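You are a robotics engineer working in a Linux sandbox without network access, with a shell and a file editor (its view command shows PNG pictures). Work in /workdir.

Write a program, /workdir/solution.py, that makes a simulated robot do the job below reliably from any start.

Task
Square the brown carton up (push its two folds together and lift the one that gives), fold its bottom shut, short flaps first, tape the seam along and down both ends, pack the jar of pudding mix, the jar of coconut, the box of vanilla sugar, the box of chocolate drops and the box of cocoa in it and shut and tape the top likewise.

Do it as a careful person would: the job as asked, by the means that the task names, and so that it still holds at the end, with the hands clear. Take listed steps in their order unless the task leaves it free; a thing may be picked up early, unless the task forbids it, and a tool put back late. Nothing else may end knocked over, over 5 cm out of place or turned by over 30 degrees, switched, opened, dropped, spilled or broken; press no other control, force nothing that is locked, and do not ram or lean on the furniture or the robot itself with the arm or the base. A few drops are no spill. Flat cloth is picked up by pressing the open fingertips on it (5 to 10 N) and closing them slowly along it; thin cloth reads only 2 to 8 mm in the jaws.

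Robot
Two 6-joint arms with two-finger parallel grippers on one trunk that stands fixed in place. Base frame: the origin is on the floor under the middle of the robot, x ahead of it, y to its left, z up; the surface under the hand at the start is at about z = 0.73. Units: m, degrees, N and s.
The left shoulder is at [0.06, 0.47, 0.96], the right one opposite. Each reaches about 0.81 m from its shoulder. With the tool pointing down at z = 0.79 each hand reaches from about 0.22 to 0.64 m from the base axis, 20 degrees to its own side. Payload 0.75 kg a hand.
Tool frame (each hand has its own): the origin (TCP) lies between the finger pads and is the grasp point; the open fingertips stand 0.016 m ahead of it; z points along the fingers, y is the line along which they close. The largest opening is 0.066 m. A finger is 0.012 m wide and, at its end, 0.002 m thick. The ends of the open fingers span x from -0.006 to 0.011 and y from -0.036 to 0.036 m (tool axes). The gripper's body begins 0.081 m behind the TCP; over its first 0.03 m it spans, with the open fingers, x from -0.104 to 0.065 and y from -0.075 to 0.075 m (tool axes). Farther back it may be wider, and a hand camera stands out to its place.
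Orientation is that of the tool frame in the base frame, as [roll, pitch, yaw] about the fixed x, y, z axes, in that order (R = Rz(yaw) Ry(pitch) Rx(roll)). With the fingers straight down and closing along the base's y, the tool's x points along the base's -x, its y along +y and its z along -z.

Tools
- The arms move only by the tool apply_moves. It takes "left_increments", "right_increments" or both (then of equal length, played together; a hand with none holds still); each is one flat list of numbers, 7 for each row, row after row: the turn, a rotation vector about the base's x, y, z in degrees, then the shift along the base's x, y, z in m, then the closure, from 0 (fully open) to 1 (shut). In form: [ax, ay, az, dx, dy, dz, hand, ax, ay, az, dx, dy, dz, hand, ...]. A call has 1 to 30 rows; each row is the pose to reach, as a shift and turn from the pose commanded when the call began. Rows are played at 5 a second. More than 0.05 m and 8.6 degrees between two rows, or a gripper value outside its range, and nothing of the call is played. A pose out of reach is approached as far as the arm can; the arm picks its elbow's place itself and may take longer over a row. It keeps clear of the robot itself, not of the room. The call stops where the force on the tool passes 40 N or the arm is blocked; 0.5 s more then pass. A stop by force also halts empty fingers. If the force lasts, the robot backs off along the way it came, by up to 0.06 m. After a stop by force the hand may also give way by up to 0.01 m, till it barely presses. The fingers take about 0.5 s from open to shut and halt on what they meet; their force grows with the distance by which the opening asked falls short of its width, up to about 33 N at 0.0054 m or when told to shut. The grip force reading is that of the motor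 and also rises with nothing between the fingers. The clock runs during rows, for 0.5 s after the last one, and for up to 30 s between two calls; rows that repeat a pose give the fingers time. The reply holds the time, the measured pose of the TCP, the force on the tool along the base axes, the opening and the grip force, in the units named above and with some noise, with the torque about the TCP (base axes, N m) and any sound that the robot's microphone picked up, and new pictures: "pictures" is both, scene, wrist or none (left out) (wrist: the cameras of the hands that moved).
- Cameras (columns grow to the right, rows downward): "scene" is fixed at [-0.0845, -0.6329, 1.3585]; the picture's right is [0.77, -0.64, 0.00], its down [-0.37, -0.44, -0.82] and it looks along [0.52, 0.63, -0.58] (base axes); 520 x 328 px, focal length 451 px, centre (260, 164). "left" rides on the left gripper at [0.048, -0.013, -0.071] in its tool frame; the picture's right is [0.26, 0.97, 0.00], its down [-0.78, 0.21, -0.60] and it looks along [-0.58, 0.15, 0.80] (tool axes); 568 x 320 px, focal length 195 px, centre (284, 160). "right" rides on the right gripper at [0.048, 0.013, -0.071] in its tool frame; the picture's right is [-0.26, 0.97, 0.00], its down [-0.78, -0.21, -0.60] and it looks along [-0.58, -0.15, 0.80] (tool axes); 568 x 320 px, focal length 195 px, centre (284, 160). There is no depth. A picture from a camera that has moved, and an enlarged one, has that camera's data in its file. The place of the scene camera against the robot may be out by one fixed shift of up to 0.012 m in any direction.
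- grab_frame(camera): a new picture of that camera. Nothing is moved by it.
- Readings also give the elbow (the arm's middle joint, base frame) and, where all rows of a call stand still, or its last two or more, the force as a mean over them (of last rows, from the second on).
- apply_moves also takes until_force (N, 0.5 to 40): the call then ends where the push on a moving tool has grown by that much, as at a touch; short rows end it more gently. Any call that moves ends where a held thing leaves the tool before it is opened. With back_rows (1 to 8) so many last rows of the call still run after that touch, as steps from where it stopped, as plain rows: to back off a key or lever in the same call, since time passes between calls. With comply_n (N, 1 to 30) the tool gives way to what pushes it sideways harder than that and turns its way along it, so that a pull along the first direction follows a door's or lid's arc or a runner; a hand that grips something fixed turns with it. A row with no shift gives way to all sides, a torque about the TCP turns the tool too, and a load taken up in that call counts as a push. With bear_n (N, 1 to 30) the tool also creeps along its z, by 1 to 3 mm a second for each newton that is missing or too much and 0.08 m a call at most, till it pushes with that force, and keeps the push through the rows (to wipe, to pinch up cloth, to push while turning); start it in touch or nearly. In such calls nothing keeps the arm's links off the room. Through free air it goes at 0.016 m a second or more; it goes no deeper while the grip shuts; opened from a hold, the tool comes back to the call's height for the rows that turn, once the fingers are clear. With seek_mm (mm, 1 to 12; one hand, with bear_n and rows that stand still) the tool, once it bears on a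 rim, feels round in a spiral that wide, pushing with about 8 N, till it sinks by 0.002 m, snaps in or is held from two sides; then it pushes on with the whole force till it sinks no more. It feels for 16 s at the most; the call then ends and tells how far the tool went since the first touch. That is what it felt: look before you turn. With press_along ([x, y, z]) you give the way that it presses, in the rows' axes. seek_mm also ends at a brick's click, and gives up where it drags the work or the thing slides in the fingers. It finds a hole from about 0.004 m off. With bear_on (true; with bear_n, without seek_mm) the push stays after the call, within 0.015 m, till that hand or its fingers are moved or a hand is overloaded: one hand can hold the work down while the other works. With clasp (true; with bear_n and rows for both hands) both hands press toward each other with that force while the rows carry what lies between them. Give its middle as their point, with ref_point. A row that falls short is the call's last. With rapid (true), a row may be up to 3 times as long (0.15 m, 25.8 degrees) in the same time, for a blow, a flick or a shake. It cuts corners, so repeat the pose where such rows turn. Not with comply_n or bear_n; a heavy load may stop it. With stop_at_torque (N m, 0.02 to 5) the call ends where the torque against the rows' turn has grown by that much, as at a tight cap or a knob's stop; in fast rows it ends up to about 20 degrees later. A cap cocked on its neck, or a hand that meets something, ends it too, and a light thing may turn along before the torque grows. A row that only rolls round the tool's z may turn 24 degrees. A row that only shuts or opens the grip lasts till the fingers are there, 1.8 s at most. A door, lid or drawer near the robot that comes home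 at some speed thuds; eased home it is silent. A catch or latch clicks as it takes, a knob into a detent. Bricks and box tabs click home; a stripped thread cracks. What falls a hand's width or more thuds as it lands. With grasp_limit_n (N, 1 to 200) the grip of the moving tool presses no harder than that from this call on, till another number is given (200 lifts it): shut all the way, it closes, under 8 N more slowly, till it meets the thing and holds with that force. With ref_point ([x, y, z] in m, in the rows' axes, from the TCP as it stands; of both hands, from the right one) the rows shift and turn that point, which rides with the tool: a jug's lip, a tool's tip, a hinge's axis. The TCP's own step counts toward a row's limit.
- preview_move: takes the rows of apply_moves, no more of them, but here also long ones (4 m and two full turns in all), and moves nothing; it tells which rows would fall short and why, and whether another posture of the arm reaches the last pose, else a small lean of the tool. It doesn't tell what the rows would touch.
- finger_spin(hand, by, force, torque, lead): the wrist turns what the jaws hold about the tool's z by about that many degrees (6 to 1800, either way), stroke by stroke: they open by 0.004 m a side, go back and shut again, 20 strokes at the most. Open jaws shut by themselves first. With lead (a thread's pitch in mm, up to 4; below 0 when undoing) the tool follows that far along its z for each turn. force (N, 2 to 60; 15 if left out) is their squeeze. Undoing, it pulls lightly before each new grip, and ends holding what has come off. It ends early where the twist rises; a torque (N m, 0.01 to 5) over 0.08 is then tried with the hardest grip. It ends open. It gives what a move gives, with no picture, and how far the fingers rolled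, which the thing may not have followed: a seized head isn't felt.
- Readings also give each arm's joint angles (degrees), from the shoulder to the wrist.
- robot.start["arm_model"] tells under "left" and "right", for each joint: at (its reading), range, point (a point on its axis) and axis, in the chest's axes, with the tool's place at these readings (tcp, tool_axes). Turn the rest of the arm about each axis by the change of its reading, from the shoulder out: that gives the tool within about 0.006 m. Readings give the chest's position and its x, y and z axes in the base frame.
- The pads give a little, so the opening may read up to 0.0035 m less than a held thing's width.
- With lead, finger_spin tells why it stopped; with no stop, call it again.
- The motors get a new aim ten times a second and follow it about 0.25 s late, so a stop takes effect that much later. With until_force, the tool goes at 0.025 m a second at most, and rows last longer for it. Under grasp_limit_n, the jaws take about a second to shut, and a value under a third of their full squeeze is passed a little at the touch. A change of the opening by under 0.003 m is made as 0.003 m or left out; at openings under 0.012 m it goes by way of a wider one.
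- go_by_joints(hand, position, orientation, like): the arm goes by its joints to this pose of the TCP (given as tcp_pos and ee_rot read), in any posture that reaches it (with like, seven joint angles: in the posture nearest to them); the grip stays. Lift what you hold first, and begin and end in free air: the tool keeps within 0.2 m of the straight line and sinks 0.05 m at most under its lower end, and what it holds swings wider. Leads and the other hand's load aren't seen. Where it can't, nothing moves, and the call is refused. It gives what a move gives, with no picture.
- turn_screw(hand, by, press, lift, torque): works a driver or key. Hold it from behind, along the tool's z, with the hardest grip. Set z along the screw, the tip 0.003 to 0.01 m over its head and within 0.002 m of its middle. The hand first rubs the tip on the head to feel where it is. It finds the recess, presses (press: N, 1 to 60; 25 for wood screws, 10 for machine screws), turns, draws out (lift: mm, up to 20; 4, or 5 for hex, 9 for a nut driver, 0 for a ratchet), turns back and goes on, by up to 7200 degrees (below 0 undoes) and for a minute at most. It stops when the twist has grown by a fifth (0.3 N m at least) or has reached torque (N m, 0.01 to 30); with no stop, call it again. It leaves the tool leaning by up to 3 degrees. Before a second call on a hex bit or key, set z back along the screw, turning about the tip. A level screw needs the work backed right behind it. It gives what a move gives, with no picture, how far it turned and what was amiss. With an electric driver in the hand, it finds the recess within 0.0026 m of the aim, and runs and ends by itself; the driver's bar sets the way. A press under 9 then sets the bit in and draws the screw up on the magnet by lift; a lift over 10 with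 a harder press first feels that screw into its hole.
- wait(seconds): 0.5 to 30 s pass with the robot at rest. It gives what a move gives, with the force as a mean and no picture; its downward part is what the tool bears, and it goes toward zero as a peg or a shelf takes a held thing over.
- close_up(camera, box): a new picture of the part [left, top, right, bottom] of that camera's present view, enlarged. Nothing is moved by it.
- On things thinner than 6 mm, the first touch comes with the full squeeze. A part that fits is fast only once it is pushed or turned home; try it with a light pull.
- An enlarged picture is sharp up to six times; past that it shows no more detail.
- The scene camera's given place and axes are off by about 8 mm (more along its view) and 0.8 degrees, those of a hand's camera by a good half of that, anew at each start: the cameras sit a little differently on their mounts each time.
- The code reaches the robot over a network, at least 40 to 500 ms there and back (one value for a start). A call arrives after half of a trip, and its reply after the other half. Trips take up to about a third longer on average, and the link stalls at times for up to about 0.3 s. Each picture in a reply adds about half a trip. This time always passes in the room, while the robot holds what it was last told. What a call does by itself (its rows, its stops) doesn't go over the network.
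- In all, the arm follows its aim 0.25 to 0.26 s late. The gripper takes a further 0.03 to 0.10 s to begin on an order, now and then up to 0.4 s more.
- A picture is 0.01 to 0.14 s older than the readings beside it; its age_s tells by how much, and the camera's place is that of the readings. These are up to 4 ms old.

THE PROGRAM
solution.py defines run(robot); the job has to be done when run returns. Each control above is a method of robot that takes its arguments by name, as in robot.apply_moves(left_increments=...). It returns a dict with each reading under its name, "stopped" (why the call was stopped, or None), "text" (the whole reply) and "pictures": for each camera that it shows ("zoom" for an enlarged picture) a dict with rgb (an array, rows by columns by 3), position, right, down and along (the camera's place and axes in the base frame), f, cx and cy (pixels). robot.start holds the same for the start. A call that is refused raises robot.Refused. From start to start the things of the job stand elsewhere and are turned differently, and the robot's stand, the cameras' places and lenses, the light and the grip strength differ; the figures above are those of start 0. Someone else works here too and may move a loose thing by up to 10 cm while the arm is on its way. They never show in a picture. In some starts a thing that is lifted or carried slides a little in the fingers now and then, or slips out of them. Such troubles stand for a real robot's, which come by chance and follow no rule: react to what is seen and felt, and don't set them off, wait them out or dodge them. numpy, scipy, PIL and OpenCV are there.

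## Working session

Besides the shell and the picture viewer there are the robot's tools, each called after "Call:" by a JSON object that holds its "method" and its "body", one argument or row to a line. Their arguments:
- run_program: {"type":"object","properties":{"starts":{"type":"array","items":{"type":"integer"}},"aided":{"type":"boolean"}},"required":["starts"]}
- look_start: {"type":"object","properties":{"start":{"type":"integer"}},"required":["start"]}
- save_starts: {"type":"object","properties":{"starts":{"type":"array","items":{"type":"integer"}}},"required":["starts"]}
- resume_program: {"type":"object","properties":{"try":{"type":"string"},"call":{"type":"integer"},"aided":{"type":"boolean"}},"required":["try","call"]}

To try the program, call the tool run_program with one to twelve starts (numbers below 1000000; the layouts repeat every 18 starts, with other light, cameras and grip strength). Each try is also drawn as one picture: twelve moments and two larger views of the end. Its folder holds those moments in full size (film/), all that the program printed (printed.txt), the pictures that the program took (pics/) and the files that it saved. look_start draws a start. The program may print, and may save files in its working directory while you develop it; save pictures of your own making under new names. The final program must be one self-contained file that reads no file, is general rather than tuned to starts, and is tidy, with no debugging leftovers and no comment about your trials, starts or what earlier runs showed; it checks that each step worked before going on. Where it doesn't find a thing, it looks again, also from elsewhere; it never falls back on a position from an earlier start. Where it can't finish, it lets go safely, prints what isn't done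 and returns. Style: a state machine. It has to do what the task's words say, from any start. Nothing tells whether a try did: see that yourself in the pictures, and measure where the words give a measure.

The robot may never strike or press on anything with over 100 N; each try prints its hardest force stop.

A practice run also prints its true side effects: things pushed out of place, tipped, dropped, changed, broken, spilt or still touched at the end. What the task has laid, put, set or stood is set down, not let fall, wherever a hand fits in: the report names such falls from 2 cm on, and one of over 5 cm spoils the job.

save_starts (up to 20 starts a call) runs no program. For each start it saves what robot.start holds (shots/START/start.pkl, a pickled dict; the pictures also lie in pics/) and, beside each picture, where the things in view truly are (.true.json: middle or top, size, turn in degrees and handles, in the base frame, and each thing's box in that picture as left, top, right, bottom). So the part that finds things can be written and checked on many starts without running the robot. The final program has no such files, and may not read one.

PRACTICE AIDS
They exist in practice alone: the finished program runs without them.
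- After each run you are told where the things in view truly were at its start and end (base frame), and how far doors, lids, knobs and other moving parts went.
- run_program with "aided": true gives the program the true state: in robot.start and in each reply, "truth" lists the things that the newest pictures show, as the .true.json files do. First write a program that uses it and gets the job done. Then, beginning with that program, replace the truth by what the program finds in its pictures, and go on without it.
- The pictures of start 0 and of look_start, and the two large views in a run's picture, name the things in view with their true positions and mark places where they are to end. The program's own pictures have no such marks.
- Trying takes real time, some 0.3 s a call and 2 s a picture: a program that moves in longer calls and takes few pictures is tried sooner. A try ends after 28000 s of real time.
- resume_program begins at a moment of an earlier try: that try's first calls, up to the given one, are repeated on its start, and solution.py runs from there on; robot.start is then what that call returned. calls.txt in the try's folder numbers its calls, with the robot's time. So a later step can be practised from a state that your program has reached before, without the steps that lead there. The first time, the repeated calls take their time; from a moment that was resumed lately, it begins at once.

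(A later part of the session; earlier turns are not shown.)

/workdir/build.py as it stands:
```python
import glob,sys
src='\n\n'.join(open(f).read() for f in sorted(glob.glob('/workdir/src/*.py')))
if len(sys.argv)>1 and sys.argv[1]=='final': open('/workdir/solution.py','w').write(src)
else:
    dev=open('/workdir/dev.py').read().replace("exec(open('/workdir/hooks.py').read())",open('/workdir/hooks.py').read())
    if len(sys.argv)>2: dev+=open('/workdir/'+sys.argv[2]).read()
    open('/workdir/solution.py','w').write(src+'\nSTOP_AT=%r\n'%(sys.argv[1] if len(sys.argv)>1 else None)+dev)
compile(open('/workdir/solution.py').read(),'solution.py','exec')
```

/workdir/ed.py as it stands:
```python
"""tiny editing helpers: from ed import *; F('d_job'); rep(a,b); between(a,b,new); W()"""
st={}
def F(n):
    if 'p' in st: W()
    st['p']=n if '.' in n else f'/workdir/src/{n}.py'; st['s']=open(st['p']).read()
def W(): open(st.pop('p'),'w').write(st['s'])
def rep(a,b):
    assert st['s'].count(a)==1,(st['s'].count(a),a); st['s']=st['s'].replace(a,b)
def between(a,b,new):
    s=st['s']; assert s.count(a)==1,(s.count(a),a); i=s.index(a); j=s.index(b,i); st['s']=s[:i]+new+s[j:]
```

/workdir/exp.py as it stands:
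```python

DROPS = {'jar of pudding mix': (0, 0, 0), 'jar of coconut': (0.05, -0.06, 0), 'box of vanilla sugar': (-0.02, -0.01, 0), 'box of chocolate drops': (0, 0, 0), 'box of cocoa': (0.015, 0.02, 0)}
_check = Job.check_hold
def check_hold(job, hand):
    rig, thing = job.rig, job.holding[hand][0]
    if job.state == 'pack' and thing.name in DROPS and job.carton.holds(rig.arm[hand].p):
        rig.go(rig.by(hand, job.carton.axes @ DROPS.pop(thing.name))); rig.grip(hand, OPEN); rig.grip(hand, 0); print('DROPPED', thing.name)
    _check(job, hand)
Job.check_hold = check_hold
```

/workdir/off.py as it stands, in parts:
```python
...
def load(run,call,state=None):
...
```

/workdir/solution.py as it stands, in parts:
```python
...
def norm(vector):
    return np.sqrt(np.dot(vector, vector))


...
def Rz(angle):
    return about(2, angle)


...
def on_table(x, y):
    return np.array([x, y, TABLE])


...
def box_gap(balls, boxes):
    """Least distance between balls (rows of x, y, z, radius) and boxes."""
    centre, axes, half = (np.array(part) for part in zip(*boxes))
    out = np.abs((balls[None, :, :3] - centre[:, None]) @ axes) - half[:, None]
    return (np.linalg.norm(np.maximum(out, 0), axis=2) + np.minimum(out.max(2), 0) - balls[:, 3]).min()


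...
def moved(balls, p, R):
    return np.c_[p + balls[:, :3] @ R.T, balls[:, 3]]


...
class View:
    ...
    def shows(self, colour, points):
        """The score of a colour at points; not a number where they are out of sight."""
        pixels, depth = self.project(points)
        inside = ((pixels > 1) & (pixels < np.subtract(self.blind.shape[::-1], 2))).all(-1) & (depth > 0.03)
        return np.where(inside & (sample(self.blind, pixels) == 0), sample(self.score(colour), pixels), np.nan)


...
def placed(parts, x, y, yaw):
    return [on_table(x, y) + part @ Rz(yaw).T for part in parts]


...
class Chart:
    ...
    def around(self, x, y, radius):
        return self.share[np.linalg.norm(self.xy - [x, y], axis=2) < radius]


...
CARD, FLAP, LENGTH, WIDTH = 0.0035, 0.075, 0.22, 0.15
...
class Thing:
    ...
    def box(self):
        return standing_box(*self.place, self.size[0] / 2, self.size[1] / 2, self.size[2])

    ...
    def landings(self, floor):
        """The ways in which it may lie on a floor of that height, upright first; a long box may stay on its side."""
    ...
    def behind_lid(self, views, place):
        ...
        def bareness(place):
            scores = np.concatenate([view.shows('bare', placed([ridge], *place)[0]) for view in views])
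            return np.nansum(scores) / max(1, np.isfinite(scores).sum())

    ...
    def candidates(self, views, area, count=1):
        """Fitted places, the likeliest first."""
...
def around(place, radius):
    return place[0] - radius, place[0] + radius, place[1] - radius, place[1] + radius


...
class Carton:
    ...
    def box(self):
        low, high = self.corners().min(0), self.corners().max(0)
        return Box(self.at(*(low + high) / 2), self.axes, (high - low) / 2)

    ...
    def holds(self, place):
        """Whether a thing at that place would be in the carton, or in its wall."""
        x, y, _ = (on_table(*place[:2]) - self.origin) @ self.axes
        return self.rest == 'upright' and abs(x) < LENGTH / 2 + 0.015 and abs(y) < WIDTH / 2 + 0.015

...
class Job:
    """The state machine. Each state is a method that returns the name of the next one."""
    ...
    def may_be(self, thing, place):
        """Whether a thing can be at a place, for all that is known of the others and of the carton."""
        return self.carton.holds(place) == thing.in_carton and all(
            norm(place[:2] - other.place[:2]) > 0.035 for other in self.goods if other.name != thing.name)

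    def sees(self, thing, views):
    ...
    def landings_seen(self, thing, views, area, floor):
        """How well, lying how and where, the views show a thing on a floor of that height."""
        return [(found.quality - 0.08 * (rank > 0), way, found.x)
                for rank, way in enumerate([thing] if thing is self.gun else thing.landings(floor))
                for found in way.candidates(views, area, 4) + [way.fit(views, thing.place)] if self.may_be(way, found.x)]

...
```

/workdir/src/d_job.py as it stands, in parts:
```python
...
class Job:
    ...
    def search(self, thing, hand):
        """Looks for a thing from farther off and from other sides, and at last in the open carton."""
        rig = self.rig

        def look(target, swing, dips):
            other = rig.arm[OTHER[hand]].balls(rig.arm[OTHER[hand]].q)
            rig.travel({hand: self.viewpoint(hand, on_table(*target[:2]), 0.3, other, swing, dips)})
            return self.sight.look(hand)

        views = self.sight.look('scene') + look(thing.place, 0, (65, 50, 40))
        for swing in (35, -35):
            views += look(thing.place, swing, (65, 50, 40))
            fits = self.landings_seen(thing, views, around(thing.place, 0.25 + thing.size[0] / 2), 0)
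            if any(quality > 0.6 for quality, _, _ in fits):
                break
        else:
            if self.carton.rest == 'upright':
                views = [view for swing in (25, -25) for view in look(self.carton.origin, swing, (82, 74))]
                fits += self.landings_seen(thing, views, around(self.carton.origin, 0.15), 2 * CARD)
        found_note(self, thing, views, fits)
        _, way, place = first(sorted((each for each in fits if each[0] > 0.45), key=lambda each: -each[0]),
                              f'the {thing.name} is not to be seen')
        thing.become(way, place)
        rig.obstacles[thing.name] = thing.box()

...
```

View /workdir/m.png

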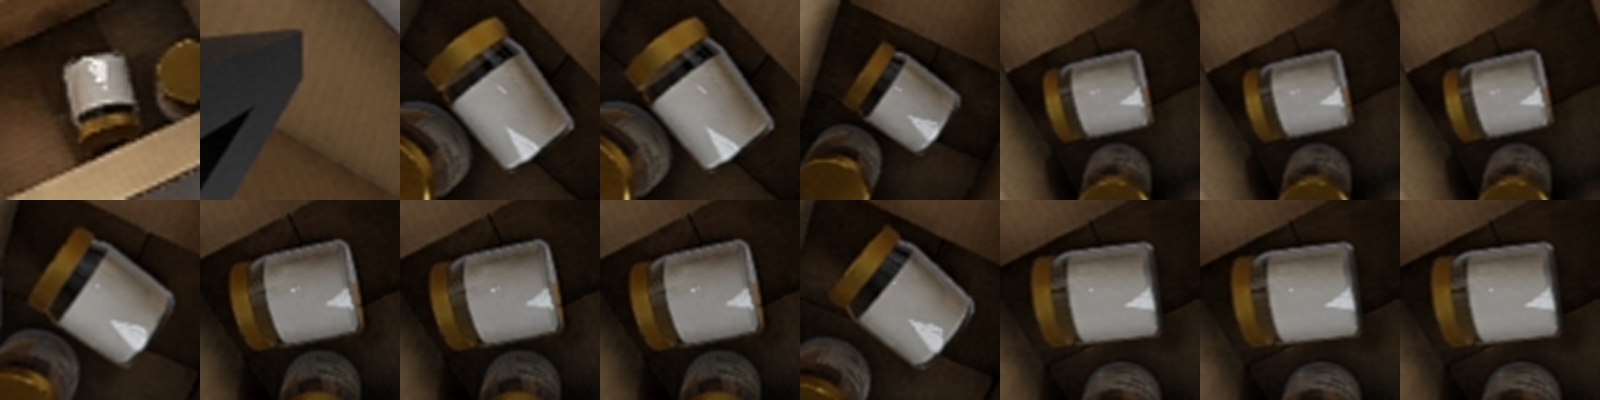

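```bash
cd /workdir && cat > t_ed.py <<'EOF'
from ed import *
F('c_vis')
rep("""the one that leaves the barer table uncovered.\"\"\"""","""the one that hides more of the floor.\"\"\"""")
rep("""            scores = np.concatenate([view.shows('bare', placed([ridge], *place)[0]) for view in views])""",
"""            points = placed([ridge], *place)[0]
            scores = np.concatenate([view.shows('brown' if self.in_carton else 'bare', points) for view in views])""")
W()
EOF
python t_ed.py && python build.py fold_shorts exp.py && cat > t68.py <<'EOF'
import pickle,sys,numpy as np
from solution import *
for f in sys.argv[1:]:
    views,thing,t,carton,goods_=pickle.load(open(f,'rb'))
    way=thing.landings(2*CARD)[1]
    for c in way.candidates(views,around(carton.origin,0.15),3)[:2]: print(f[-8:],np.round(c.x,3),round(c.quality,2),np.round(t['centre'],3))
EOF
python t68.py runs/088_start28/f570.pkl runs/088_start28/f594.pkl runs/088_start28/f628.pkl runs/088_start28/f677.pkl 2>&1 | head -20
```

```text
f570.pkl [  0.359   0.022 220.283] 0.53 [0.361 0.017 0.761]
f570.pkl [  0.361   0.016 212.172] 0.53 [0.361 0.017 0.761]
f594.pkl [  0.368  -0.046 326.152] 0.5 [0.361 0.017 0.761]
f594.pkl [  0.368  -0.045 326.338] 0.5 [0.361 0.017 0.761]
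f628.pkl [  0.368  -0.051 330.325] 0.5 [0.359 0.021 0.76 ]
f628.pkl [  0.367  -0.055 330.459] 0.43 [0.359 0.021 0.76 ]
f677.pkl [  0.416  -0.078 524.604] 0.55 [0.359 0.021 0.76 ]
f677.pkl [  0.373  -0.045 322.008] 0.46 [0.359 0.021 0.76 ]
```

```bash
cd /workdir && cat > t68.py <<'EOF'
import pickle,sys,numpy as np
from solution import *
for f in sys.argv[1:]:
    views,thing,t,carton,goods_=pickle.load(open(f,'rb'))
    way=thing.landings(2*CARD)[1]
    print(f[-8:],np.round(t['centre'],3),np.round(goods_[0].place,3),[(np.round(c.x,3).tolist(),round(float(c.quality),2)) for c in way.candidates(views,around(carton.origin,0.15),4)])
EOF
python t68.py runs/088_start28/f570.pkl runs/088_start28/f594.pkl runs/088_start28/f628.pkl runs/088_start28/f677.pkl 2>&1 | head -20
```

```text
f570.pkl [0.361 0.017 0.761] [  0.4    -0.048 163.173] [([0.359, 0.022, 220.283], 0.53), ([0.361, 0.016, 212.172], 0.53), ([0.371, -0.037, 320.003], 0.5), ([0.415, -0.07, 525.707], 0.39)]
f594.pkl [0.361 0.017 0.761] [  0.4    -0.048 163.173] [([0.368, -0.046, 326.152], 0.5), ([0.368, -0.045, 326.338], 0.5), ([0.403, -0.049, 261.569], 0.5), ([0.422, -0.028, 263.78], 0.31)]
f628.pkl [0.359 0.021 0.76 ] [  0.4    -0.048 163.173] [([0.368, -0.051, 330.325], 0.5), ([0.417, -0.031, 259.287], 0.45), ([0.367, -0.055, 330.459], 0.43), ([0.399, -0.052, 280.91], 0.36)]
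f677.pkl [0.359 0.021 0.76 ] [  0.4    -0.048 163.173] [([0.416, -0.078, 524.604], 0.55), ([0.403, -0.051, 270.588], 0.55), ([0.373, -0.045, 322.008], 0.46), ([0.416, -0.03, 259.639], 0.43)]
```

```bash
cd /workdir && cat > t_ed.py <<'EOF'
from ed import *
F('d_job')
rep("""        return self.carton.holds(place) == thing.in_carton and all(
            norm(place[:2] - other.place[:2]) > 0.035 for other in self.goods if other.name != thing.name)
""","""        others = [other.box() for other in self.goods if other.name != thing.name]
        return (self.carton.holds(place) == thing.in_carton
                and box_gap(moved(thing.balls, on_table(*place[:2]), Rz(place[2])), others) > -0.016)
""")
rep("way.candidates(views, area, 4) + [way.fit","way.candidates(views, area, 7 if floor else 4) + [way.fit")
W()
EOF
python t_ed.py && python build.py fold_shorts exp.py && cat > t68.py <<'EOF'
import pickle,sys,numpy as np,types
from solution import *
for f in sys.argv[1:]:
    views,thing,t,carton,goods_=pickle.load(open(f,'rb'))
    job=Job.__new__(Job); job.goods,job.carton,job.gun=goods_,carton,None
    inside=carton is not None and carton.holds(t['centre'])
    fits=Job.landings_seen(job,thing,views,around(carton.origin,0.15) if inside else around(np.array(t['centre']),0.28),2*CARD*inside)
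    print(f[5:],np.round(t['centre'],3),[(round(float(q),2),np.round(x,3).tolist()) for q,w,x in sorted(fits,key=lambda e:-e[0])[:2]])
EOF
python t68.py runs/088_start28/f*.pkl runs/086_start*/f*.pkl 2>&1 | head -30
```

```text
088_start28/f493.pkl [ 0.395 -0.049  0.77 ] [(0.91, [0.397, -0.046, 62.413]), (0.88, [0.397, -0.046, 0.047])]
088_start28/f556.pkl [0.361 0.017 0.761] [(0.74, [0.36, 0.022, 220.281]), (0.74, [0.36, 0.021, 219.724])]
088_start28/f570.pkl [0.361 0.017 0.761] [(0.45, [0.359, 0.022, 220.283]), (0.45, [0.361, 0.016, 212.172])]
088_start28/f594.pkl [0.361 0.017 0.761] [(0.49, [0.362, 0.017, 216.486]), (0.44, [0.361, 0.018, 217.299])]
088_start28/f628.pkl [0.359 0.021 0.76 ] [(0.44, [0.358, 0.025, 210.623]), (0.4, [0.361, 0.025, 217.321])]
088_start28/f652.pkl [0.359 0.021 0.76 ] [(0.42, [0.36, 0.027, 219.093]), (0.4, [0.357, 0.024, 208.902])]
088_start28/f677.pkl [0.359 0.021 0.76 ] [(0.47, [0.358, 0.024, 211.106]), (0.47, [0.36, 0.027, 219.416])]
086_start54/f139.pkl [0.633 0.635 0.757] [(0.5, [0.626, 0.631, 136.545]), (0.47, [0.627, 0.632, 496.779])]
086_start54/f141.pkl [0.633 0.635 0.757] [(0.52, [0.631, 0.642, 153.539]), (0.44, [0.629, 0.636, 501.625])]
086_start54/f177.pkl [0.499 0.297 0.763] [(0.82, [0.493, 0.301, -0.689]), (0.46, [0.495, 0.305, 329.324])]
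086_start54/f199.pkl [0.399 0.289 0.748] [(0.94, [0.396, 0.293, 59.477]), (0.92, [0.395, 0.293, 239.644])]
086_start54/f219.pkl [0.497 0.426 0.749] [(0.94, [0.493, 0.43, 118.687]), (0.94, [0.493, 0.43, 298.635])]
086_start54/f238.pkl [0.27  0.306 0.761] [(0.97, [0.266, 0.309, 257.112]), (0.53, [0.274, 0.307, 165.511])]
086_start56/f125.pkl [0.434 0.551 0.757] [(0.78, [0.435, 0.551, 196.578]), (0.78, [0.435, 0.551, 196.884])]
086_start56/f182.pkl [0.474 0.348 0.763] [(0.94, [0.471, 0.347, -1.28]), (0.85, [0.436, 0.555, 195.425])]
086_start56/f203.pkl [0.489 0.471 0.765] [(0.65, [0.492, 0.472, 25.824]), (0.57, [0.499, 0.474, 205.935])]
086_start56/f281.pkl [0.488 0.591 0.77 ] [(0.73, [0.487, 0.59, 119.373]), (0.58, [0.489, 0.594, 36.499])]
086_start56/f316.pkl [0.365 0.666 0.756] [(0.81, [0.365, 0.667, 158.675]), (0.81, [0.364, 0.667, 159.088])]
086_start56/f78.pkl [0.673 0.207 0.748] [(0.97, [0.672, 0.206, 69.808]), (0.97, [0.671, 0.206, 69.762])]
086_start56/f86.pkl [0.599 0.237 0.748] [(0.98, [0.597, 0.236, 69.78]), (0.98, [0.598, 0.236, 69.782])]
086_start58/f130.pkl [0.441 0.284 0.757] [(0.79, [0.442, 0.281, 238.368]), (0.79, [0.442, 0.281, 237.973])]
086_start58/f164.pkl [0.452 0.306 0.757] [(0.63, [0.452, 0.302, 122.419]), (0.62, [0.452, 0.302, 123.148])]
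086_start58/f222.pkl [0.474 0.408 0.748] [(0.64, [0.47, 0.408, 182.734]), (0.62, [0.47, 0.405, 7.061])]
086_start58/f243.pkl [0.305 0.32  0.749] [(1.0, [0.305, 0.316, 212.469]), (0.99, [0.305, 0.316, 32.11])]
086_start58/f263.pkl [0.481 0.52  0.761] [(0.95, [0.48, 0.516, 100.475]), (0.95, [0.48, 0.517, 101.059])]
```

```bash
cd /workdir && sed -i 's/if each\[0\] > 0.45), key/if each[0] > 0.38), key/' src/d_job.py && python build.py None && python t52.py 079_start0 2>&1 | tail -8 | cut -c1-200; cat sm.sh
```

```text
fold_longs | 522 | 10 | moves
fold_longs | 535 | 14 | moves
fetch_gun | 557 | 9 | moves | 1:hold_shut: list index out of rangex3 | 2:hold_shut: list index out of rangex3 | 3:hold_shut: list index out of rangex3 | 4:hold_shut: list index out of rangex3 | 5:hold
hold_shut | 569 | 3 | moves
tape | 577 | 36 | moves
stow_gun | 617 | 8 | moves
judge_tape | 625 | 2 | moves | 1:The carton is packed, shut and taped.x1
finish | 630 | 3 | moves | 1:The carton is packed, shut and taped.x1 | 2:The carton is packed, shut and taped.x1
# summary of a run: sh sm.sh 082
for d in runs/$1_start*; do f=$d/log.txt; echo "${d#*start}: $(grep -oE 'taped #[0-9]+ \[[^]]*\]' $f | sed -E 's/taped #[0-9]+ //' | tr '\n' ' ') share $(grep -E '^   share' $f | awk '{printf "%s ",$3}') $(grep -oE 'Not done: [^,]*|is packed' $f) $(tail -1 $f | awk '{print "t",$7,"real",$9}')"; grep -nE "^[a-z_ ]+: |CRASH|SHORT|Error" $f | grep -v "Not done" | cut -c1-${2:-110} | sed 's/^/      /' | head -${3:-6}; done
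```

Call:
{"method": "run_program", "body": {
  "starts": [36,38,40,41,44,51,42,43,46,48,49,53],
  "aided": true
}}

```text
start 36: the program ran to its end; ended at 1199 s after 624 calls; force stops 0; side effects: none; picture: runs/089_start36/film.png
truly, at the start (base frame, m): brown carton middle [0.425, -0.115, 0.732], turned -90.0 degrees; jar of pudding mix middle [0.321, 0.073, 0.763], turned -173.0 degrees; brown carton inside top [0.38, -0.115, 0.808], turned -90.0 degrees; jar of coconut middle [0.484, 0.299, 0.763], turned 58.0 degrees; box of vanilla sugar middle [0.42, 0.051, 0.748], turned 165.0 degrees; box of chocolate drops middle [0.613, 0.134, 0.749], turned -14.0 degrees; box of cocoa middle [0.597, -0.011, 0.761], turned 145.0 degrees; brown carton left bottom flap middle [0.34, -0.08, 0.738], turned to 0.0 degrees (shut 90.0, open 0.0); brown carton front bottom flap middle [0.336, -0.115, 0.732], turned to 0.0 degrees (shut 90.0, open 0.0); brown carton back bottom flap middle [0.336, -0.265, 0.741], turned to 0.0 degrees (shut 90.0, open 0.0); brown carton left wall middle [0.425, -0.08, 0.738], turned to 2.0 degrees (shut 90.0, open 0.0); brown carton back wall middle [0.425, -0.265, 0.741], turned to 178.0 degrees (shut 90.0, open 0.0); brown carton left top flap middle [0.51, -0.08, 0.738], turned to 0.0 degrees (shut 90.0, open 0.0); brown carton front top flap middle [0.514, -0.115, 0.732], turned to 0.0 degrees (shut 90.0, open 0.0); brown carton back top flap middle [0.514, -0.265, 0.741], turned to 0.0 degrees (shut 90.0, open 0.0)
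truly, at the end (base frame, m): brown carton middle [0.377, -0.201, 0.782], turned 147.0 degrees; red tape gun middle [0.461, -0.533, 0.759], turned 9.0 degrees; brown carton front top flap middle [0.398, -0.169, 0.833], turned to 90.2 degrees (shut 90.0, open 0.0); brown carton left top flap middle [0.477, -0.176, 0.829], turned to 90.0 degrees (shut 90.0, open 0.0); brown carton left wall middle [0.51, -0.195, 0.782], turned to 87.7 degrees (shut 90.0, open 0.0); brown carton right top flap middle [0.355, -0.094, 0.829], turned to 90.0 degrees (shut 90.0, open 0.0); brown carton back top flap middle [0.435, -0.101, 0.833], turned to 90.3 degrees (shut 90.0, open 0.0); brown carton right wall middle [0.322, -0.074, 0.782], turned to 87.7 degrees (shut 90.0, open 0.0); brown carton back wall middle [0.455, -0.069, 0.782], turned to 92.3 degrees (shut 90.0, open 0.0)
truly, parts that move: brown carton left bottom flap turns from 90 (shut) to 0 (open) degrees: 0 at the start, -9.5 to 132.3 on the way, 89.7 at the end; brown carton front bottom flap turns from 90 (shut) to 0 (open) degrees: 0 at the start, -3.5 to 90.5 on the way, 90 at the end; brown carton back bottom flap turns from 90 (shut) to 0 (open) degrees: 0 at the start, -8.1 to 90.5 on the way, 90 at the end; brown carton left wall turns from 90 (shut) to 0 (open) degrees: 2 at the start, 2 to 135 on the way, 87.7 at the end; brown carton back wall turns from 90 (shut) to 0 (open) degrees: 178 at the start, 45 to 178 on the way, 92.3 at the end; brown carton left top flap turns from 90 (shut) to 0 (open) degrees: 0 at the start, -4.9 to 110.5 on the way, 90 at the end; brown carton front top flap turns from 90 (shut) to 0 (open) degrees: 0 at the start, -76.4 to 90.3 on the way, 90.2 at the end; brown carton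 back top flap turns from 90 (shut) to 0 (open) degrees: 0 at the start, -73.1 to 90.6 on the way, 90.3 at the end

start 38: the program ran to its end; ended at 1315 s after 670 calls; force stops 1, the hardest at 42 N; side effects: none; picture: runs/089_start38/film.png
truly, at the start (base frame, m): brown carton middle [0.475, -0.065, 0.732], turned -90.0 degrees; jar of pudding mix middle [0.364, 0.154, 0.763], turned 10.0 degrees; brown carton inside top [0.43, -0.065, 0.808], turned -90.0 degrees; jar of coconut middle [0.508, 0.354, 0.763], turned 98.0 degrees; box of vanilla sugar middle [0.673, 0.207, 0.748], turned -110.0 degrees; box of chocolate drops middle [0.559, 0.189, 0.749], turned 48.0 degrees; box of cocoa middle [0.37, 0.32, 0.761], turned -13.0 degrees; brown carton front bottom flap middle [0.386, -0.065, 0.732], turned to 0.0 degrees (shut 90.0, open 0.0); brown carton left bottom flap middle [0.39, -0.03, 0.738], turned to 0.0 degrees (shut 90.0, open 0.0); brown carton back bottom flap middle [0.386, -0.215, 0.741], turned to 0.0 degrees (shut 90.0, open 0.0); brown carton left wall middle [0.475, -0.03, 0.738], turned to 2.0 degrees (shut 90.0, open 0.0); brown carton back wall middle [0.475, -0.215, 0.741], turned to 178.0 degrees (shut 90.0, open 0.0); brown carton left top flap middle [0.56, -0.03, 0.738], turned to 0.0 degrees (shut 90.0, open 0.0); brown carton front top flap middle [0.564, -0.065, 0.732], turned to 0.0 degrees (shut 90.0, open 0.0); brown carton back top flap middle [0.564, -0.215, 0.741], turned to 0.0 degrees (shut 90.0, open 0.0)
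truly, at the end (base frame, m): brown carton middle [0.37, -0.203, 0.782], turned 148.0 degrees; red tape gun middle [0.508, -0.479, 0.759], turned 9.0 degrees; brown carton front top flap middle [0.39, -0.17, 0.833], turned to 90.2 degrees (shut 90.0, open 0.0); brown carton left top flap middle [0.47, -0.177, 0.829], turned to 90.0 degrees (shut 90.0, open 0.0); brown carton left wall middle [0.503, -0.196, 0.782], turned to 87.7 degrees (shut 90.0, open 0.0); brown carton right top flap middle [0.347, -0.095, 0.829], turned to 90.0 degrees (shut 90.0, open 0.0); brown carton back top flap middle [0.427, -0.102, 0.833], turned to 90.3 degrees (shut 90.0, open 0.0); brown carton right wall middle [0.314, -0.076, 0.782], turned to 87.7 degrees (shut 90.0, open 0.0); brown carton back wall middle [0.447, -0.07, 0.782], turned to 92.3 degrees (shut 90.0, open 0.0)
truly, parts that move: brown carton front bottom flap turns from 90 (shut) to 0 (open) degrees: 0 at the start, -4.1 to 90.4 on the way, 90 at the end; brown carton left bottom flap turns from 90 (shut) to 0 (open) degrees: 0 at the start, -10.1 to 131.9 on the way, 89.7 at the end; brown carton back bottom flap turns from 90 (shut) to 0 (open) degrees: 0 at the start, -8.5 to 90.4 on the way, 90 at the end; brown carton left wall turns from 90 (shut) to 0 (open) degrees: 2 at the start, 2 to 135 on the way, 87.7 at the end; brown carton back wall turns from 90 (shut) to 0 (open) degrees: 178 at the start, 45 to 178 on the way, 92.3 at the end; brown carton left top flap turns from 90 (shut) to 0 (open) degrees: 0 at the start, -5.1 to 110.3 on the way, 90 at the end; brown carton front top flap turns from 90 (shut) to 0 (open) degrees: 0 at the start, -78.3 to 90.3 on the way, 90.2 at the end; brown carton back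 top flap turns from 90 (shut) to 0 (open) degrees: 0 at the start, -78.6 to 90.6 on the way, 90.3 at the end

start 40: the program ran to its end; ended at 1147 s after 621 calls; force stops 0; side effects: none; picture: runs/089_start40/film.png
truly, at the start (base frame, m): brown carton middle [0.397, -0.267, 0.732], turned -94.0 degrees; jar of pudding mix middle [0.28, 0.176, 0.763], turned 153.0 degrees; brown carton inside top [0.352, -0.264, 0.808], turned -94.0 degrees; jar of coconut middle [0.367, 0.196, 0.763], turned 3.0 degrees; box of vanilla sugar middle [0.393, 0.018, 0.748], turned -107.0 degrees; box of chocolate drops middle [0.465, 0.025, 0.749], turned 101.0 degrees; box of cocoa middle [0.558, 0.048, 0.761], turned 88.0 degrees; brown carton back top flap middle [0.475, -0.422, 0.741], turned to 0.0 degrees (shut 90.0, open 0.0); brown carton front top flap middle [0.485, -0.273, 0.732], turned to 0.0 degrees (shut 90.0, open 0.0); brown carton back wall middle [0.387, -0.416, 0.741], turned to 178.0 degrees (shut 90.0, open 0.0); brown carton left top flap middle [0.484, -0.237, 0.738], turned to 0.0 degrees (shut 90.0, open 0.0); brown carton left wall middle [0.399, -0.232, 0.738], turned to 2.0 degrees (shut 90.0, open 0.0); carton leaflet middle [0.704, -0.29, 0.863], turned -90.0 degrees; brown carton back bottom flap middle [0.298, -0.41, 0.741], turned to 0.0 degrees (shut 90.0, open 0.0); brown carton front bottom flap middle [0.308, -0.261, 0.732], turned to 0.0 degrees (shut 90.0, open 0.0); brown carton left bottom flap middle [0.314, -0.226, 0.738], turned to 0.0 degrees (shut 90.0, open 0.0)
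truly, at the end (base frame, m): brown carton middle [0.38, -0.195, 0.782], turned 147.0 degrees; red tape gun middle [0.409, -0.629, 0.759], turned 10.0 degrees; brown carton front top flap middle [0.401, -0.163, 0.833], turned to 90.2 degrees (shut 90.0, open 0.0); brown carton left top flap middle [0.481, -0.17, 0.829], turned to 90.0 degrees (shut 90.0, open 0.0); brown carton left wall middle [0.514, -0.189, 0.782], turned to 87.9 degrees (shut 90.0, open 0.0); brown carton right top flap middle [0.358, -0.088, 0.829], turned to 90.0 degrees (shut 90.0, open 0.0); brown carton back top flap middle [0.438, -0.095, 0.833], turned to 90.3 degrees (shut 90.0, open 0.0); carton leaflet middle [0.704, -0.29, 0.863], turned -90.0 degrees; brown carton right wall middle [0.325, -0.069, 0.782], turned to 87.9 degrees (shut 90.0, open 0.0); brown carton back wall middle [0.458, -0.063, 0.782], turned to 92.1 degrees (shut 90.0, open 0.0)
truly, parts that move: brown carton back top flap turns from 90 (shut) to 0 (open) degrees: 0 at the start, -76.5 to 90.7 on the way, 90.3 at the end; brown carton front top flap turns from 90 (shut) to 0 (open) degrees: 0 at the start, -76.7 to 90.3 on the way, 90.2 at the end; brown carton back wall turns from 90 (shut) to 0 (open) degrees: 178 at the start, 45 to 178 on the way, 92.1 at the end; brown carton left top flap turns from 90 (shut) to 0 (open) degrees: 0 at the start, -4.4 to 110.9 on the way, 90 at the end; brown carton left wall turns from 90 (shut) to 0 (open) degrees: 2 at the start, 2 to 135 on the way, 87.9 at the end; brown carton back bottom flap turns from 90 (shut) to 0 (open) degrees: 0 at the start, -9.1 to 90.5 on the way, 90 at the end; brown carton front bottom flap turns from 90 (shut) to 0 (open) degrees: 0 at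 the start, -3.6 to 90.3 on the way, 90 at the end; brown carton left bottom flap turns from 90 (shut) to 0 (open) degrees: 0 at the start, -10.2 to 132.4 on the way, 89.7 at the end

start 41: the program ran to its end; ended at 1067 s after 632 calls; force stops 1, the hardest at 40 N; side effects: none; picture: runs/089_start41/film.png
truly, at the start (base frame, m): brown carton middle [0.363, -0.14, 0.732], turned -86.0 degrees; jar of pudding mix middle [0.359, 0.111, 0.763], turned -153.0 degrees; brown carton inside top [0.319, -0.143, 0.808], turned -86.0 degrees; jar of coconut middle [0.374, 0.202, 0.763], turned 153.0 degrees; box of vanilla sugar middle [0.48, 0.06, 0.748], turned -127.0 degrees; box of chocolate drops middle [0.502, 0.17, 0.749], turned -12.0 degrees; box of cocoa middle [0.506, 0.253, 0.761], turned -93.0 degrees; brown carton left wall middle [0.361, -0.105, 0.738], turned to 2.0 degrees (shut 90.0, open 0.0); brown carton left bottom flap middle [0.276, -0.11, 0.738], turned to 0.0 degrees (shut 90.0, open 0.0); brown carton front bottom flap middle [0.274, -0.146, 0.732], turned to 0.0 degrees (shut 90.0, open 0.0); brown carton left top flap middle [0.446, -0.099, 0.738], turned to 0.0 degrees (shut 90.0, open 0.0); brown carton front top flap middle [0.452, -0.134, 0.732], turned to 0.0 degrees (shut 90.0, open 0.0); brown carton back wall middle [0.373, -0.29, 0.741], turned to 178.0 degrees (shut 90.0, open 0.0); brown carton back bottom flap middle [0.284, -0.295, 0.741], turned to 0.0 degrees (shut 90.0, open 0.0); brown carton back top flap middle [0.461, -0.284, 0.741], turned to 0.0 degrees (shut 90.0, open 0.0); carton leaflet middle [0.712, -0.16, 0.863], turned -98.0 degrees
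truly, at the end (base frame, m): brown carton middle [0.367, -0.208, 0.782], turned 147.0 degrees; red tape gun middle [0.465, -0.52, 0.759], turned 7.0 degrees; brown carton front top flap middle [0.387, -0.175, 0.833], turned to 90.2 degrees (shut 90.0, open 0.0); brown carton left top flap middle [0.468, -0.182, 0.829], turned to 90.0 degrees (shut 90.0, open 0.0); brown carton left wall middle [0.5, -0.202, 0.782], turned to 88.2 degrees (shut 90.0, open 0.0); brown carton right top flap middle [0.345, -0.101, 0.829], turned to 90.0 degrees (shut 90.0, open 0.0); brown carton back top flap middle [0.425, -0.108, 0.833], turned to 90.3 degrees (shut 90.0, open 0.0); brown carton right wall middle [0.312, -0.081, 0.782], turned to 88.2 degrees (shut 90.0, open 0.0); brown carton back wall middle [0.446, -0.076, 0.782], turned to 91.8 degrees (shut 90.0, open 0.0)
truly, parts that move: brown carton left wall turns from 90 (shut) to 0 (open) degrees: 2 at the start, 2 to 135 on the way, 88.2 at the end; brown carton left bottom flap turns from 90 (shut) to 0 (open) degrees: 0 at the start, -8.8 to 132.2 on the way, 89.7 at the end; brown carton front bottom flap turns from 90 (shut) to 0 (open) degrees: 0 at the start, -4.1 to 90.3 on the way, 90 at the end; brown carton left top flap turns from 90 (shut) to 0 (open) degrees: 0 at the start, -5 to 109.8 on the way, 90 at the end; brown carton front top flap turns from 90 (shut) to 0 (open) degrees: 0 at the start, -76 to 90.3 on the way, 90.2 at the end; brown carton back wall turns from 90 (shut) to 0 (open) degrees: 178 at the start, 45 to 178 on the way, 91.8 at the end; brown carton back bottom flap turns from 90 (shut) to 0 (open) degrees: 0 at the start, -8.9 to 90.6 on the way, 90 at the end; brown carton back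 top flap turns from 90 (shut) to 0 (open) degrees: 0 at the start, -75.9 to 90.7 on the way, 90.3 at the end

start 44: the program ran to its end; ended at 1116 s after 665 calls; force stops 0; side effects: none; picture: runs/089_start44/film.png
truly, at the start (base frame, m): jar of pudding mix middle [0.469, 0.168, 0.763], turned -107.0 degrees; brown carton inside top [0.343, -0.117, 0.808], turned -94.0 degrees; jar of coconut middle [0.322, 0.05, 0.763], turned 66.0 degrees; box of vanilla sugar middle [0.427, 0.044, 0.748], turned -156.0 degrees; box of chocolate drops middle [0.319, 0.199, 0.749], turned -146.0 degrees; box of cocoa middle [0.552, 0.012, 0.761], turned 34.0 degrees; brown carton back wall middle [0.377, -0.27, 0.741], turned to 178.0 degrees (shut 90.0, open 0.0); brown carton back bottom flap middle [0.289, -0.263, 0.741], turned to 0.0 degrees (shut 90.0, open 0.0); brown carton left wall middle [0.39, -0.085, 0.738], turned to 2.0 degrees (shut 90.0, open 0.0); brown carton front bottom flap middle [0.299, -0.114, 0.732], turned to 0.0 degrees (shut 90.0, open 0.0); brown carton back top flap middle [0.466, -0.276, 0.741], turned to 0.0 degrees (shut 90.0, open 0.0); brown carton left bottom flap middle [0.306, -0.079, 0.738], turned to 0.0 degrees (shut 90.0, open 0.0); brown carton front top flap middle [0.477, -0.127, 0.732], turned to 0.0 degrees (shut 90.0, open 0.0); brown carton left top flap middle [0.475, -0.091, 0.738], turned to 0.0 degrees (shut 90.0, open 0.0); red tape gun middle [0.436, -0.532, 0.759], turned -9.0 degrees
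truly, at the end (base frame, m): brown carton middle [0.364, -0.199, 0.782], turned 148.0 degrees; red tape gun middle [0.442, -0.548, 0.759], turned -24.0 degrees; brown carton front top flap middle [0.385, -0.167, 0.833], turned to 90.2 degrees (shut 90.0, open 0.0); brown carton left top flap middle [0.465, -0.173, 0.829], turned to 90.0 degrees (shut 90.0, open 0.0); brown carton left wall middle [0.498, -0.192, 0.782], turned to 88.3 degrees (shut 90.0, open 0.0); brown carton right top flap middle [0.341, -0.093, 0.829], turned to 90.0 degrees (shut 90.0, open 0.0); brown carton back top flap middle [0.422, -0.099, 0.833], turned to 90.3 degrees (shut 90.0, open 0.0); brown carton right wall middle [0.308, -0.074, 0.782], turned to 88.3 degrees (shut 90.0, open 0.0); brown carton back wall middle [0.442, -0.067, 0.782], turned to 91.7 degrees (shut 90.0, open 0.0)
truly, parts that move: brown carton back wall turns from 90 (shut) to 0 (open) degrees: 178 at the start, 45 to 178 on the way, 91.7 at the end; brown carton back bottom flap turns from 90 (shut) to 0 (open) degrees: 0 at the start, -8.5 to 90.7 on the way, 90 at the end; brown carton left wall turns from 90 (shut) to 0 (open) degrees: 2 at the start, 2 to 135 on the way, 88.3 at the end; brown carton front bottom flap turns from 90 (shut) to 0 (open) degrees: 0 at the start, -4.4 to 90.3 on the way, 90 at the end; brown carton back top flap turns from 90 (shut) to 0 (open) degrees: 0 at the start, -76.1 to 90.7 on the way, 90.3 at the end; brown carton left bottom flap turns from 90 (shut) to 0 (open) degrees: 0 at the start, -8.3 to 132.1 on the way, 89.7 at the end; brown carton front top flap turns from 90 (shut) to 0 (open) degrees: 0 at the start, -76.3 to 90.3 on the way, 90.2 at the end; brown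 carton left top flap turns from 90 (shut) to 0 (open) degrees: 0 at the start, -5.2 to 109.8 on the way, 90 at the end

start 51: the program ran to its end; ended at 1109 s after 610 calls; force stops 0; side effects: none; picture: runs/089_start51/film.png
truly, at the start (base frame, m): brown carton middle [0.41, -0.166, 0.732], turned -85.0 degrees; jar of pudding mix middle [0.342, 0.04, 0.763], turned -177.0 degrees; brown carton inside top [0.366, -0.17, 0.808], turned -85.0 degrees; jar of coconut middle [0.458, 0.147, 0.763], turned 45.0 degrees; box of vanilla sugar middle [0.339, 0.197, 0.748], turned 158.0 degrees; box of chocolate drops middle [0.631, 0.172, 0.749], turned 46.0 degrees; box of cocoa middle [0.504, 0.269, 0.761], turned -164.0 degrees; brown carton left bottom flap middle [0.322, -0.139, 0.738], turned to 0.0 degrees (shut 90.0, open 0.0); brown carton front bottom flap middle [0.322, -0.174, 0.732], turned to 0.0 degrees (shut 90.0, open 0.0); brown carton left wall middle [0.407, -0.131, 0.738], turned to 2.0 degrees (shut 90.0, open 0.0); brown carton left top flap middle [0.492, -0.123, 0.738], turned to 0.0 degrees (shut 90.0, open 0.0); brown carton back bottom flap middle [0.335, -0.323, 0.741], turned to 0.0 degrees (shut 90.0, open 0.0); brown carton front top flap middle [0.499, -0.158, 0.732], turned to 0.0 degrees (shut 90.0, open 0.0); brown carton back wall middle [0.424, -0.315, 0.741], turned to 178.0 degrees (shut 90.0, open 0.0)
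truly, at the end (base frame, m): brown carton middle [0.373, -0.201, 0.782], turned 147.0 degrees; brown carton front top flap middle [0.394, -0.169, 0.833], turned to 90.2 degrees (shut 90.0, open 0.0); brown carton left top flap middle [0.473, -0.177, 0.829], turned to 90.0 degrees (shut 90.0, open 0.0); red tape gun middle [0.545, -0.573, 0.759], turned 0.0 degrees; brown carton left wall middle [0.506, -0.197, 0.782], turned to 87.8 degrees (shut 90.0, open 0.0); brown carton right top flap middle [0.351, -0.094, 0.829], turned to 90.0 degrees (shut 90.0, open 0.0); brown carton back top flap middle [0.431, -0.102, 0.833], turned to 90.3 degrees (shut 90.0, open 0.0); brown carton right wall middle [0.319, -0.074, 0.782], turned to 87.8 degrees (shut 90.0, open 0.0); brown carton back wall middle [0.452, -0.07, 0.782], turned to 92.2 degrees (shut 90.0, open 0.0)
truly, parts that move: brown carton left bottom flap turns from 90 (shut) to 0 (open) degrees: 0 at the start, -7.9 to 131.9 on the way, 89.7 at the end; brown carton front bottom flap turns from 90 (shut) to 0 (open) degrees: 0 at the start, -2.9 to 90.3 on the way, 90 at the end; brown carton left wall turns from 90 (shut) to 0 (open) degrees: 2 at the start, 2 to 135 on the way, 87.8 at the end; brown carton left top flap turns from 90 (shut) to 0 (open) degrees: 0 at the start, -3.5 to 109.6 on the way, 90 at the end; brown carton back bottom flap turns from 90 (shut) to 0 (open) degrees: 0 at the start, -8.6 to 90.6 on the way, 90 at the end; brown carton front top flap turns from 90 (shut) to 0 (open) degrees: 0 at the start, -72 to 90.3 on the way, 90.2 at the end; brown carton back wall turns from 90 (shut) to 0 (open) degrees: 178 at the start, 45 to 178 on the way, 92.2 at the end; brown carton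 back top flap turns from 90 (shut) to 0 (open) degrees: 0 at the start, -76.4 to 90.6 on the way, 90.3 at the end

start 42: the program ran to its end; ended at 1093 s after 632 calls; force stops 0; side effects: none; picture: runs/089_start42/film.png
truly, at the start (base frame, m): brown carton middle [0.478, -0.082, 0.732], turned -80.0 degrees; jar of pudding mix middle [0.309, 0.116, 0.763], turned 13.0 degrees; brown carton inside top [0.434, -0.089, 0.808], turned -80.0 degrees; jar of coconut middle [0.399, 0.283, 0.763], turned 140.0 degrees; box of vanilla sugar middle [0.414, 0.16, 0.748], turned -124.0 degrees; box of chocolate drops middle [0.633, 0.155, 0.749], turned 112.0 degrees; box of cocoa middle [0.583, 0.255, 0.761], turned 130.0 degrees; brown carton left bottom flap middle [0.388, -0.062, 0.738], turned to 0.0 degrees (shut 90.0, open 0.0); brown carton front bottom flap middle [0.391, -0.097, 0.732], turned to 0.0 degrees (shut 90.0, open 0.0); brown carton back bottom flap middle [0.416, -0.245, 0.741], turned to 0.0 degrees (shut 90.0, open 0.0); brown carton left wall middle [0.472, -0.047, 0.738], turned to 2.0 degrees (shut 90.0, open 0.0); brown carton back wall middle [0.503, -0.23, 0.741], turned to 178.0 degrees (shut 90.0, open 0.0); brown carton left top flap middle [0.556, -0.033, 0.738], turned to 0.0 degrees (shut 90.0, open 0.0); brown carton front top flap middle [0.566, -0.067, 0.732], turned to 0.0 degrees (shut 90.0, open 0.0); brown carton back top flap middle [0.591, -0.215, 0.741], turned to 0.0 degrees (shut 90.0, open 0.0)
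truly, at the end (base frame, m): brown carton middle [0.37, -0.196, 0.782], turned 148.0 degrees; red tape gun middle [0.443, -0.493, 0.759], turned 25.0 degrees; brown carton front top flap middle [0.39, -0.164, 0.833], turned to 90.2 degrees (shut 90.0, open 0.0); brown carton left top flap middle [0.47, -0.169, 0.829], turned to 90.0 degrees (shut 90.0, open 0.0); brown carton left wall middle [0.503, -0.188, 0.782], turned to 87.7 degrees (shut 90.0, open 0.0); brown carton right top flap middle [0.347, -0.089, 0.829], turned to 90.0 degrees (shut 90.0, open 0.0); brown carton back top flap middle [0.426, -0.095, 0.833], turned to 90.3 degrees (shut 90.0, open 0.0); brown carton right wall middle [0.313, -0.07, 0.782], turned to 87.7 degrees (shut 90.0, open 0.0); brown carton back wall middle [0.447, -0.063, 0.782], turned to 92.3 degrees (shut 90.0, open 0.0)
truly, parts that move: brown carton left bottom flap turns from 90 (shut) to 0 (open) degrees: 0 at the start, -6.5 to 132.4 on the way, 89.7 at the end; brown carton front bottom flap turns from 90 (shut) to 0 (open) degrees: 0 at the start, -4.2 to 90.5 on the way, 90 at the end; brown carton back bottom flap turns from 90 (shut) to 0 (open) degrees: 0 at the start, -9.1 to 90.5 on the way, 90 at the end; brown carton left wall turns from 90 (shut) to 0 (open) degrees: 2 at the start, 2 to 135 on the way, 87.7 at the end; brown carton back wall turns from 90 (shut) to 0 (open) degrees: 178 at the start, 45 to 178 on the way, 92.3 at the end; brown carton left top flap turns from 90 (shut) to 0 (open) degrees: 0 at the start, -5.3 to 110.6 on the way, 90 at the end; brown carton front top flap turns from 90 (shut) to 0 (open) degrees: 0 at the start, -74.2 to 90.3 on the way, 90.2 at the end; brown carton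 back top flap turns from 90 (shut) to 0 (open) degrees: 0 at the start, -75.3 to 90.5 on the way, 90.3 at the end

start 43: the program ran to its end; ended at 907 s after 521 calls; force stops 0; side effects: none; picture: runs/089_start43/film.png
truly, at the start (base frame, m): brown carton middle [0.42, -0.304, 0.732], turned -117.0 degrees; jar of pudding mix middle [0.548, 0.126, 0.763], turned -38.0 degrees; brown carton inside top [0.38, -0.284, 0.808], turned -117.0 degrees; jar of coconut middle [0.451, 0.047, 0.763], turned 145.0 degrees; box of vanilla sugar middle [0.618, -0.118, 0.748], turned 135.0 degrees; box of chocolate drops middle [0.367, 0.157, 0.749], turned -112.0 degrees; box of cocoa middle [0.375, -0.092, 0.761], turned -116.0 degrees; brown carton back bottom flap middle [0.273, -0.398, 0.741], turned to 0.0 degrees (shut 90.0, open 0.0); brown carton back wall middle [0.353, -0.438, 0.741], turned to 178.0 degrees (shut 90.0, open 0.0); brown carton front bottom flap middle [0.34, -0.264, 0.732], turned to 0.0 degrees (shut 90.0, open 0.0); brown carton left bottom flap middle [0.359, -0.235, 0.738], turned to 0.0 degrees (shut 90.0, open 0.0); brown carton left wall middle [0.435, -0.273, 0.738], turned to 2.0 degrees (shut 90.0, open 0.0); brown carton back top flap middle [0.432, -0.478, 0.741], turned to 0.0 degrees (shut 90.0, open 0.0); brown carton front top flap middle [0.499, -0.344, 0.732], turned to 0.0 degrees (shut 90.0, open 0.0); brown carton left top flap middle [0.511, -0.311, 0.738], turned to 0.0 degrees (shut 90.0, open 0.0)
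truly, at the end (base frame, m): brown carton middle [0.316, -0.027, 0.782], turned 139.0 degrees; jar of pudding mix middle [0.325, 0.301, 0.763], turned 64.0 degrees; brown carton inside top [0.366, 0.031, 0.738], turned 139.0 degrees; jar of coconut middle [0.464, 0.445, 0.763], turned -173.0 degrees; box of vanilla sugar middle [0.342, 0.423, 0.748], turned -90.0 degrees; box of chocolate drops middle [0.442, 0.305, 0.749], turned -90.0 degrees; box of cocoa middle [0.442, 0.566, 0.761], turned -40.0 degrees; brown carton right top flap middle [0.28, 0.106, 0.867], turned to 0.5 degrees (shut 90.0, open 0.0); brown carton back top flap middle [0.43, 0.112, 0.86], turned to -44.5 degrees (shut 90.0, open 0.0); brown carton right wall middle [0.28, 0.107, 0.782], turned to 87.5 degrees (shut 90.0, open 0.0); brown carton front top flap middle [0.299, -0.047, 0.861], turned to -43.1 degrees (shut 90.0, open 0.0); brown carton back wall middle [0.412, 0.092, 0.782], turned to 92.5 degrees (shut 90.0, open 0.0); red tape gun middle [0.565, -0.691, 0.759], turned 13.0 degrees; brown carton left top flap middle [0.448, -0.041, 0.867], turned to -0.3 degrees (shut 90.0, open 0.0); brown carton right bottom flap middle [0.31, 0.082, 0.736], turned to 89.9 degrees (shut 90.0, open 0.0)
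truly, parts that move: brown carton back bottom flap turns from 90 (shut) to 0 (open) degrees: 0 at the start, -9.4 to 90.5 on the way, 90.1 at the end; brown carton back wall turns from 90 (shut) to 0 (open) degrees: 178 at the start, 45 to 178 on the way, 92.5 at the end; brown carton front bottom flap turns from 90 (shut) to 0 (open) degrees: 0 at the start, -4.2 to 90.3 on the way, 90.2 at the end; brown carton left bottom flap turns from 90 (shut) to 0 (open) degrees: 0 at the start, -8.8 to 131.9 on the way, 89.9 at the end; brown carton left wall turns from 90 (shut) to 0 (open) degrees: 2 at the start, 2 to 135 on the way, 87.5 at the end; brown carton back top flap turns from 90 (shut) to 0 (open) degrees: 0 at the start, -79 to 4 on the way, -44.5 at the end; brown carton front top flap turns from 90 (shut) to 0 (open) degrees: 0 at the start, -76.6 to 1.8 on the way, -43.1 at the end; brown carton left top flap turns from 90 (shut) to 0 (open) degrees: 0 at the start, -5.3 to 0 on the way, -0.3 at the end

start 46: the program ran to its end; ended at 1191 s after 705 calls; force stops 0; side effects: none; picture: runs/089_start46/film.png
truly, at the start (base frame, m): brown carton middle [0.32, -0.133, 0.732], turned -74.0 degrees; jar of pudding mix middle [0.298, 0.097, 0.763], turned -29.0 degrees; brown carton inside top [0.277, -0.145, 0.808], turned -74.0 degrees; jar of coconut middle [0.477, 0.241, 0.763], turned 162.0 degrees; box of vanilla sugar middle [0.518, 0.142, 0.748], turned 174.0 degrees; box of chocolate drops middle [0.368, 0.21, 0.749], turned 81.0 degrees; box of cocoa middle [0.458, 0.059, 0.761], turned 12.0 degrees; brown carton left wall middle [0.31, -0.1, 0.738], turned to 2.0 degrees (shut 90.0, open 0.0); brown carton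 left top flap middle [0.392, -0.077, 0.738], turned to 0.0 degrees (shut 90.0, open 0.0); brown carton front top flap middle [0.405, -0.11, 0.732], turned to 0.0 degrees (shut 90.0, open 0.0); brown carton left bottom flap middle [0.228, -0.122, 0.738], turned to 0.0 degrees (shut 90.0, open 0.0); brown carton front bottom flap middle [0.234, -0.157, 0.732], turned to 0.0 degrees (shut 90.0, open 0.0); brown carton back wall middle [0.36, -0.278, 0.741], turned to 178.0 degrees (shut 90.0, open 0.0); brown carton back top flap middle [0.445, -0.254, 0.741], turned to 0.0 degrees (shut 90.0, open 0.0); brown carton back bottom flap middle [0.274, -0.302, 0.741], turned to 0.0 degrees (shut 90.0, open 0.0)
truly, at the end (base frame, m): brown carton middle [0.368, -0.199, 0.782], turned 147.0 degrees; red tape gun middle [0.431, -0.459, 0.759], turned 14.0 degrees; brown carton front top flap middle [0.389, -0.167, 0.833], turned to 90.2 degrees (shut 90.0, open 0.0); brown carton left top flap middle [0.47, -0.175, 0.829], turned to 90.0 degrees (shut 90.0, open 0.0); brown carton left wall middle [0.502, -0.195, 0.782], turned to 88.4 degrees (shut 90.0, open 0.0); brown carton right top flap middle [0.348, -0.093, 0.829], turned to 90.0 degrees (shut 90.0, open 0.0); brown carton back top flap middle [0.428, -0.1, 0.833], turned to 90.3 degrees (shut 90.0, open 0.0); brown carton right wall middle [0.315, -0.072, 0.782], turned to 88.4 degrees (shut 90.0, open 0.0); brown carton back wall middle [0.449, -0.068, 0.782], turned to 91.6 degrees (shut 90.0, open 0.0)
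truly, parts that move: brown carton left wall turns from 90 (shut) to 0 (open) degrees: 2 at the start, 2 to 135 on the way, 88.4 at the end; brown carton left top flap turns from 90 (shut) to 0 (open) degrees: 0 at the start, -4.4 to 110.5 on the way, 90 at the end; brown carton front top flap turns from 90 (shut) to 0 (open) degrees: 0 at the start, -75.3 to 90.3 on the way, 90.2 at the end; brown carton left bottom flap turns from 90 (shut) to 0 (open) degrees: 0 at the start, -7 to 132.1 on the way, 89.7 at the end; brown carton front bottom flap turns from 90 (shut) to 0 (open) degrees: 0 at the start, -5.4 to 90.3 on the way, 90 at the end; brown carton back wall turns from 90 (shut) to 0 (open) degrees: 178 at the start, 45 to 178 on the way, 91.6 at the end; brown carton back top flap turns from 90 (shut) to 0 (open) degrees: 0 at the start, -75.7 to 90.4 on the way, 90.3 at the end; brown carton back bottom flap turns from 90 (shut) to 0 (open) degrees: 0 at the start, -7.8 to 90.7 on the way, 90 at the end

start 48: the program ran to its end; ended at 1101 s after 656 calls; force stops 0; side effects: none; picture: runs/089_start48/film.png
truly, at the start (base frame, m): jar of pudding mix middle [0.446, 0.033, 0.763], turned -50.0 degrees; brown carton inside top [0.355, -0.201, 0.808], turned -103.0 degrees; jar of coconut middle [0.326, 0.256, 0.763], turned 143.0 degrees; box of vanilla sugar middle [0.569, -0.057, 0.748], turned -37.0 degrees; box of chocolate drops middle [0.565, 0.143, 0.749], turned 172.0 degrees; box of cocoa middle [0.327, 0.155, 0.761], turned 54.0 degrees; brown carton left wall middle [0.406, -0.176, 0.738], turned to 2.0 degrees (shut 90.0, open 0.0); brown carton left bottom flap middle [0.323, -0.158, 0.738], turned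 to 0.0 degrees (shut 90.0, open 0.0); brown carton front bottom flap middle [0.312, -0.191, 0.732], turned to 0.0 degrees (shut 90.0, open 0.0); brown carton left top flap middle [0.489, -0.195, 0.738], turned to 0.0 degrees (shut 90.0, open 0.0); brown carton front top flap middle [0.485, -0.23, 0.732], turned to 0.0 degrees (shut 90.0, open 0.0); brown carton back wall middle [0.366, -0.357, 0.741], turned to 178.0 degrees (shut 90.0, open 0.0); brown carton back bottom flap middle [0.279, -0.338, 0.741], turned to 0.0 degrees (shut 90.0, open 0.0); brown carton back top flap middle [0.452, -0.376, 0.741], turned to 0.0 degrees (shut 90.0, open 0.0); carton leaflet middle [0.784, -0.208, 0.863], turned -103.0 degrees
truly, at the end (base frame, m): brown carton middle [0.376, -0.195, 0.782], turned 145.0 degrees; brown carton front top flap middle [0.398, -0.163, 0.833], turned to 90.2 degrees (shut 90.0, open 0.0); brown carton left top flap middle [0.478, -0.174, 0.829], turned to 90.0 degrees (shut 90.0, open 0.0); red tape gun middle [0.499, -0.615, 0.759], turned 17.0 degrees; brown carton left wall middle [0.51, -0.195, 0.782], turned to 87.9 degrees (shut 90.0, open 0.0); brown carton back top flap middle [0.439, -0.097, 0.833], turned to 90.3 degrees (shut 90.0, open 0.0); brown carton right top flap middle [0.359, -0.087, 0.829], turned to 90.0 degrees (shut 90.0, open 0.0); brown carton right wall middle [0.327, -0.066, 0.782], turned to 87.9 degrees (shut 90.0, open 0.0); brown carton back wall middle [0.461, -0.066, 0.782], turned to 92.1 degrees (shut 90.0, open 0.0)
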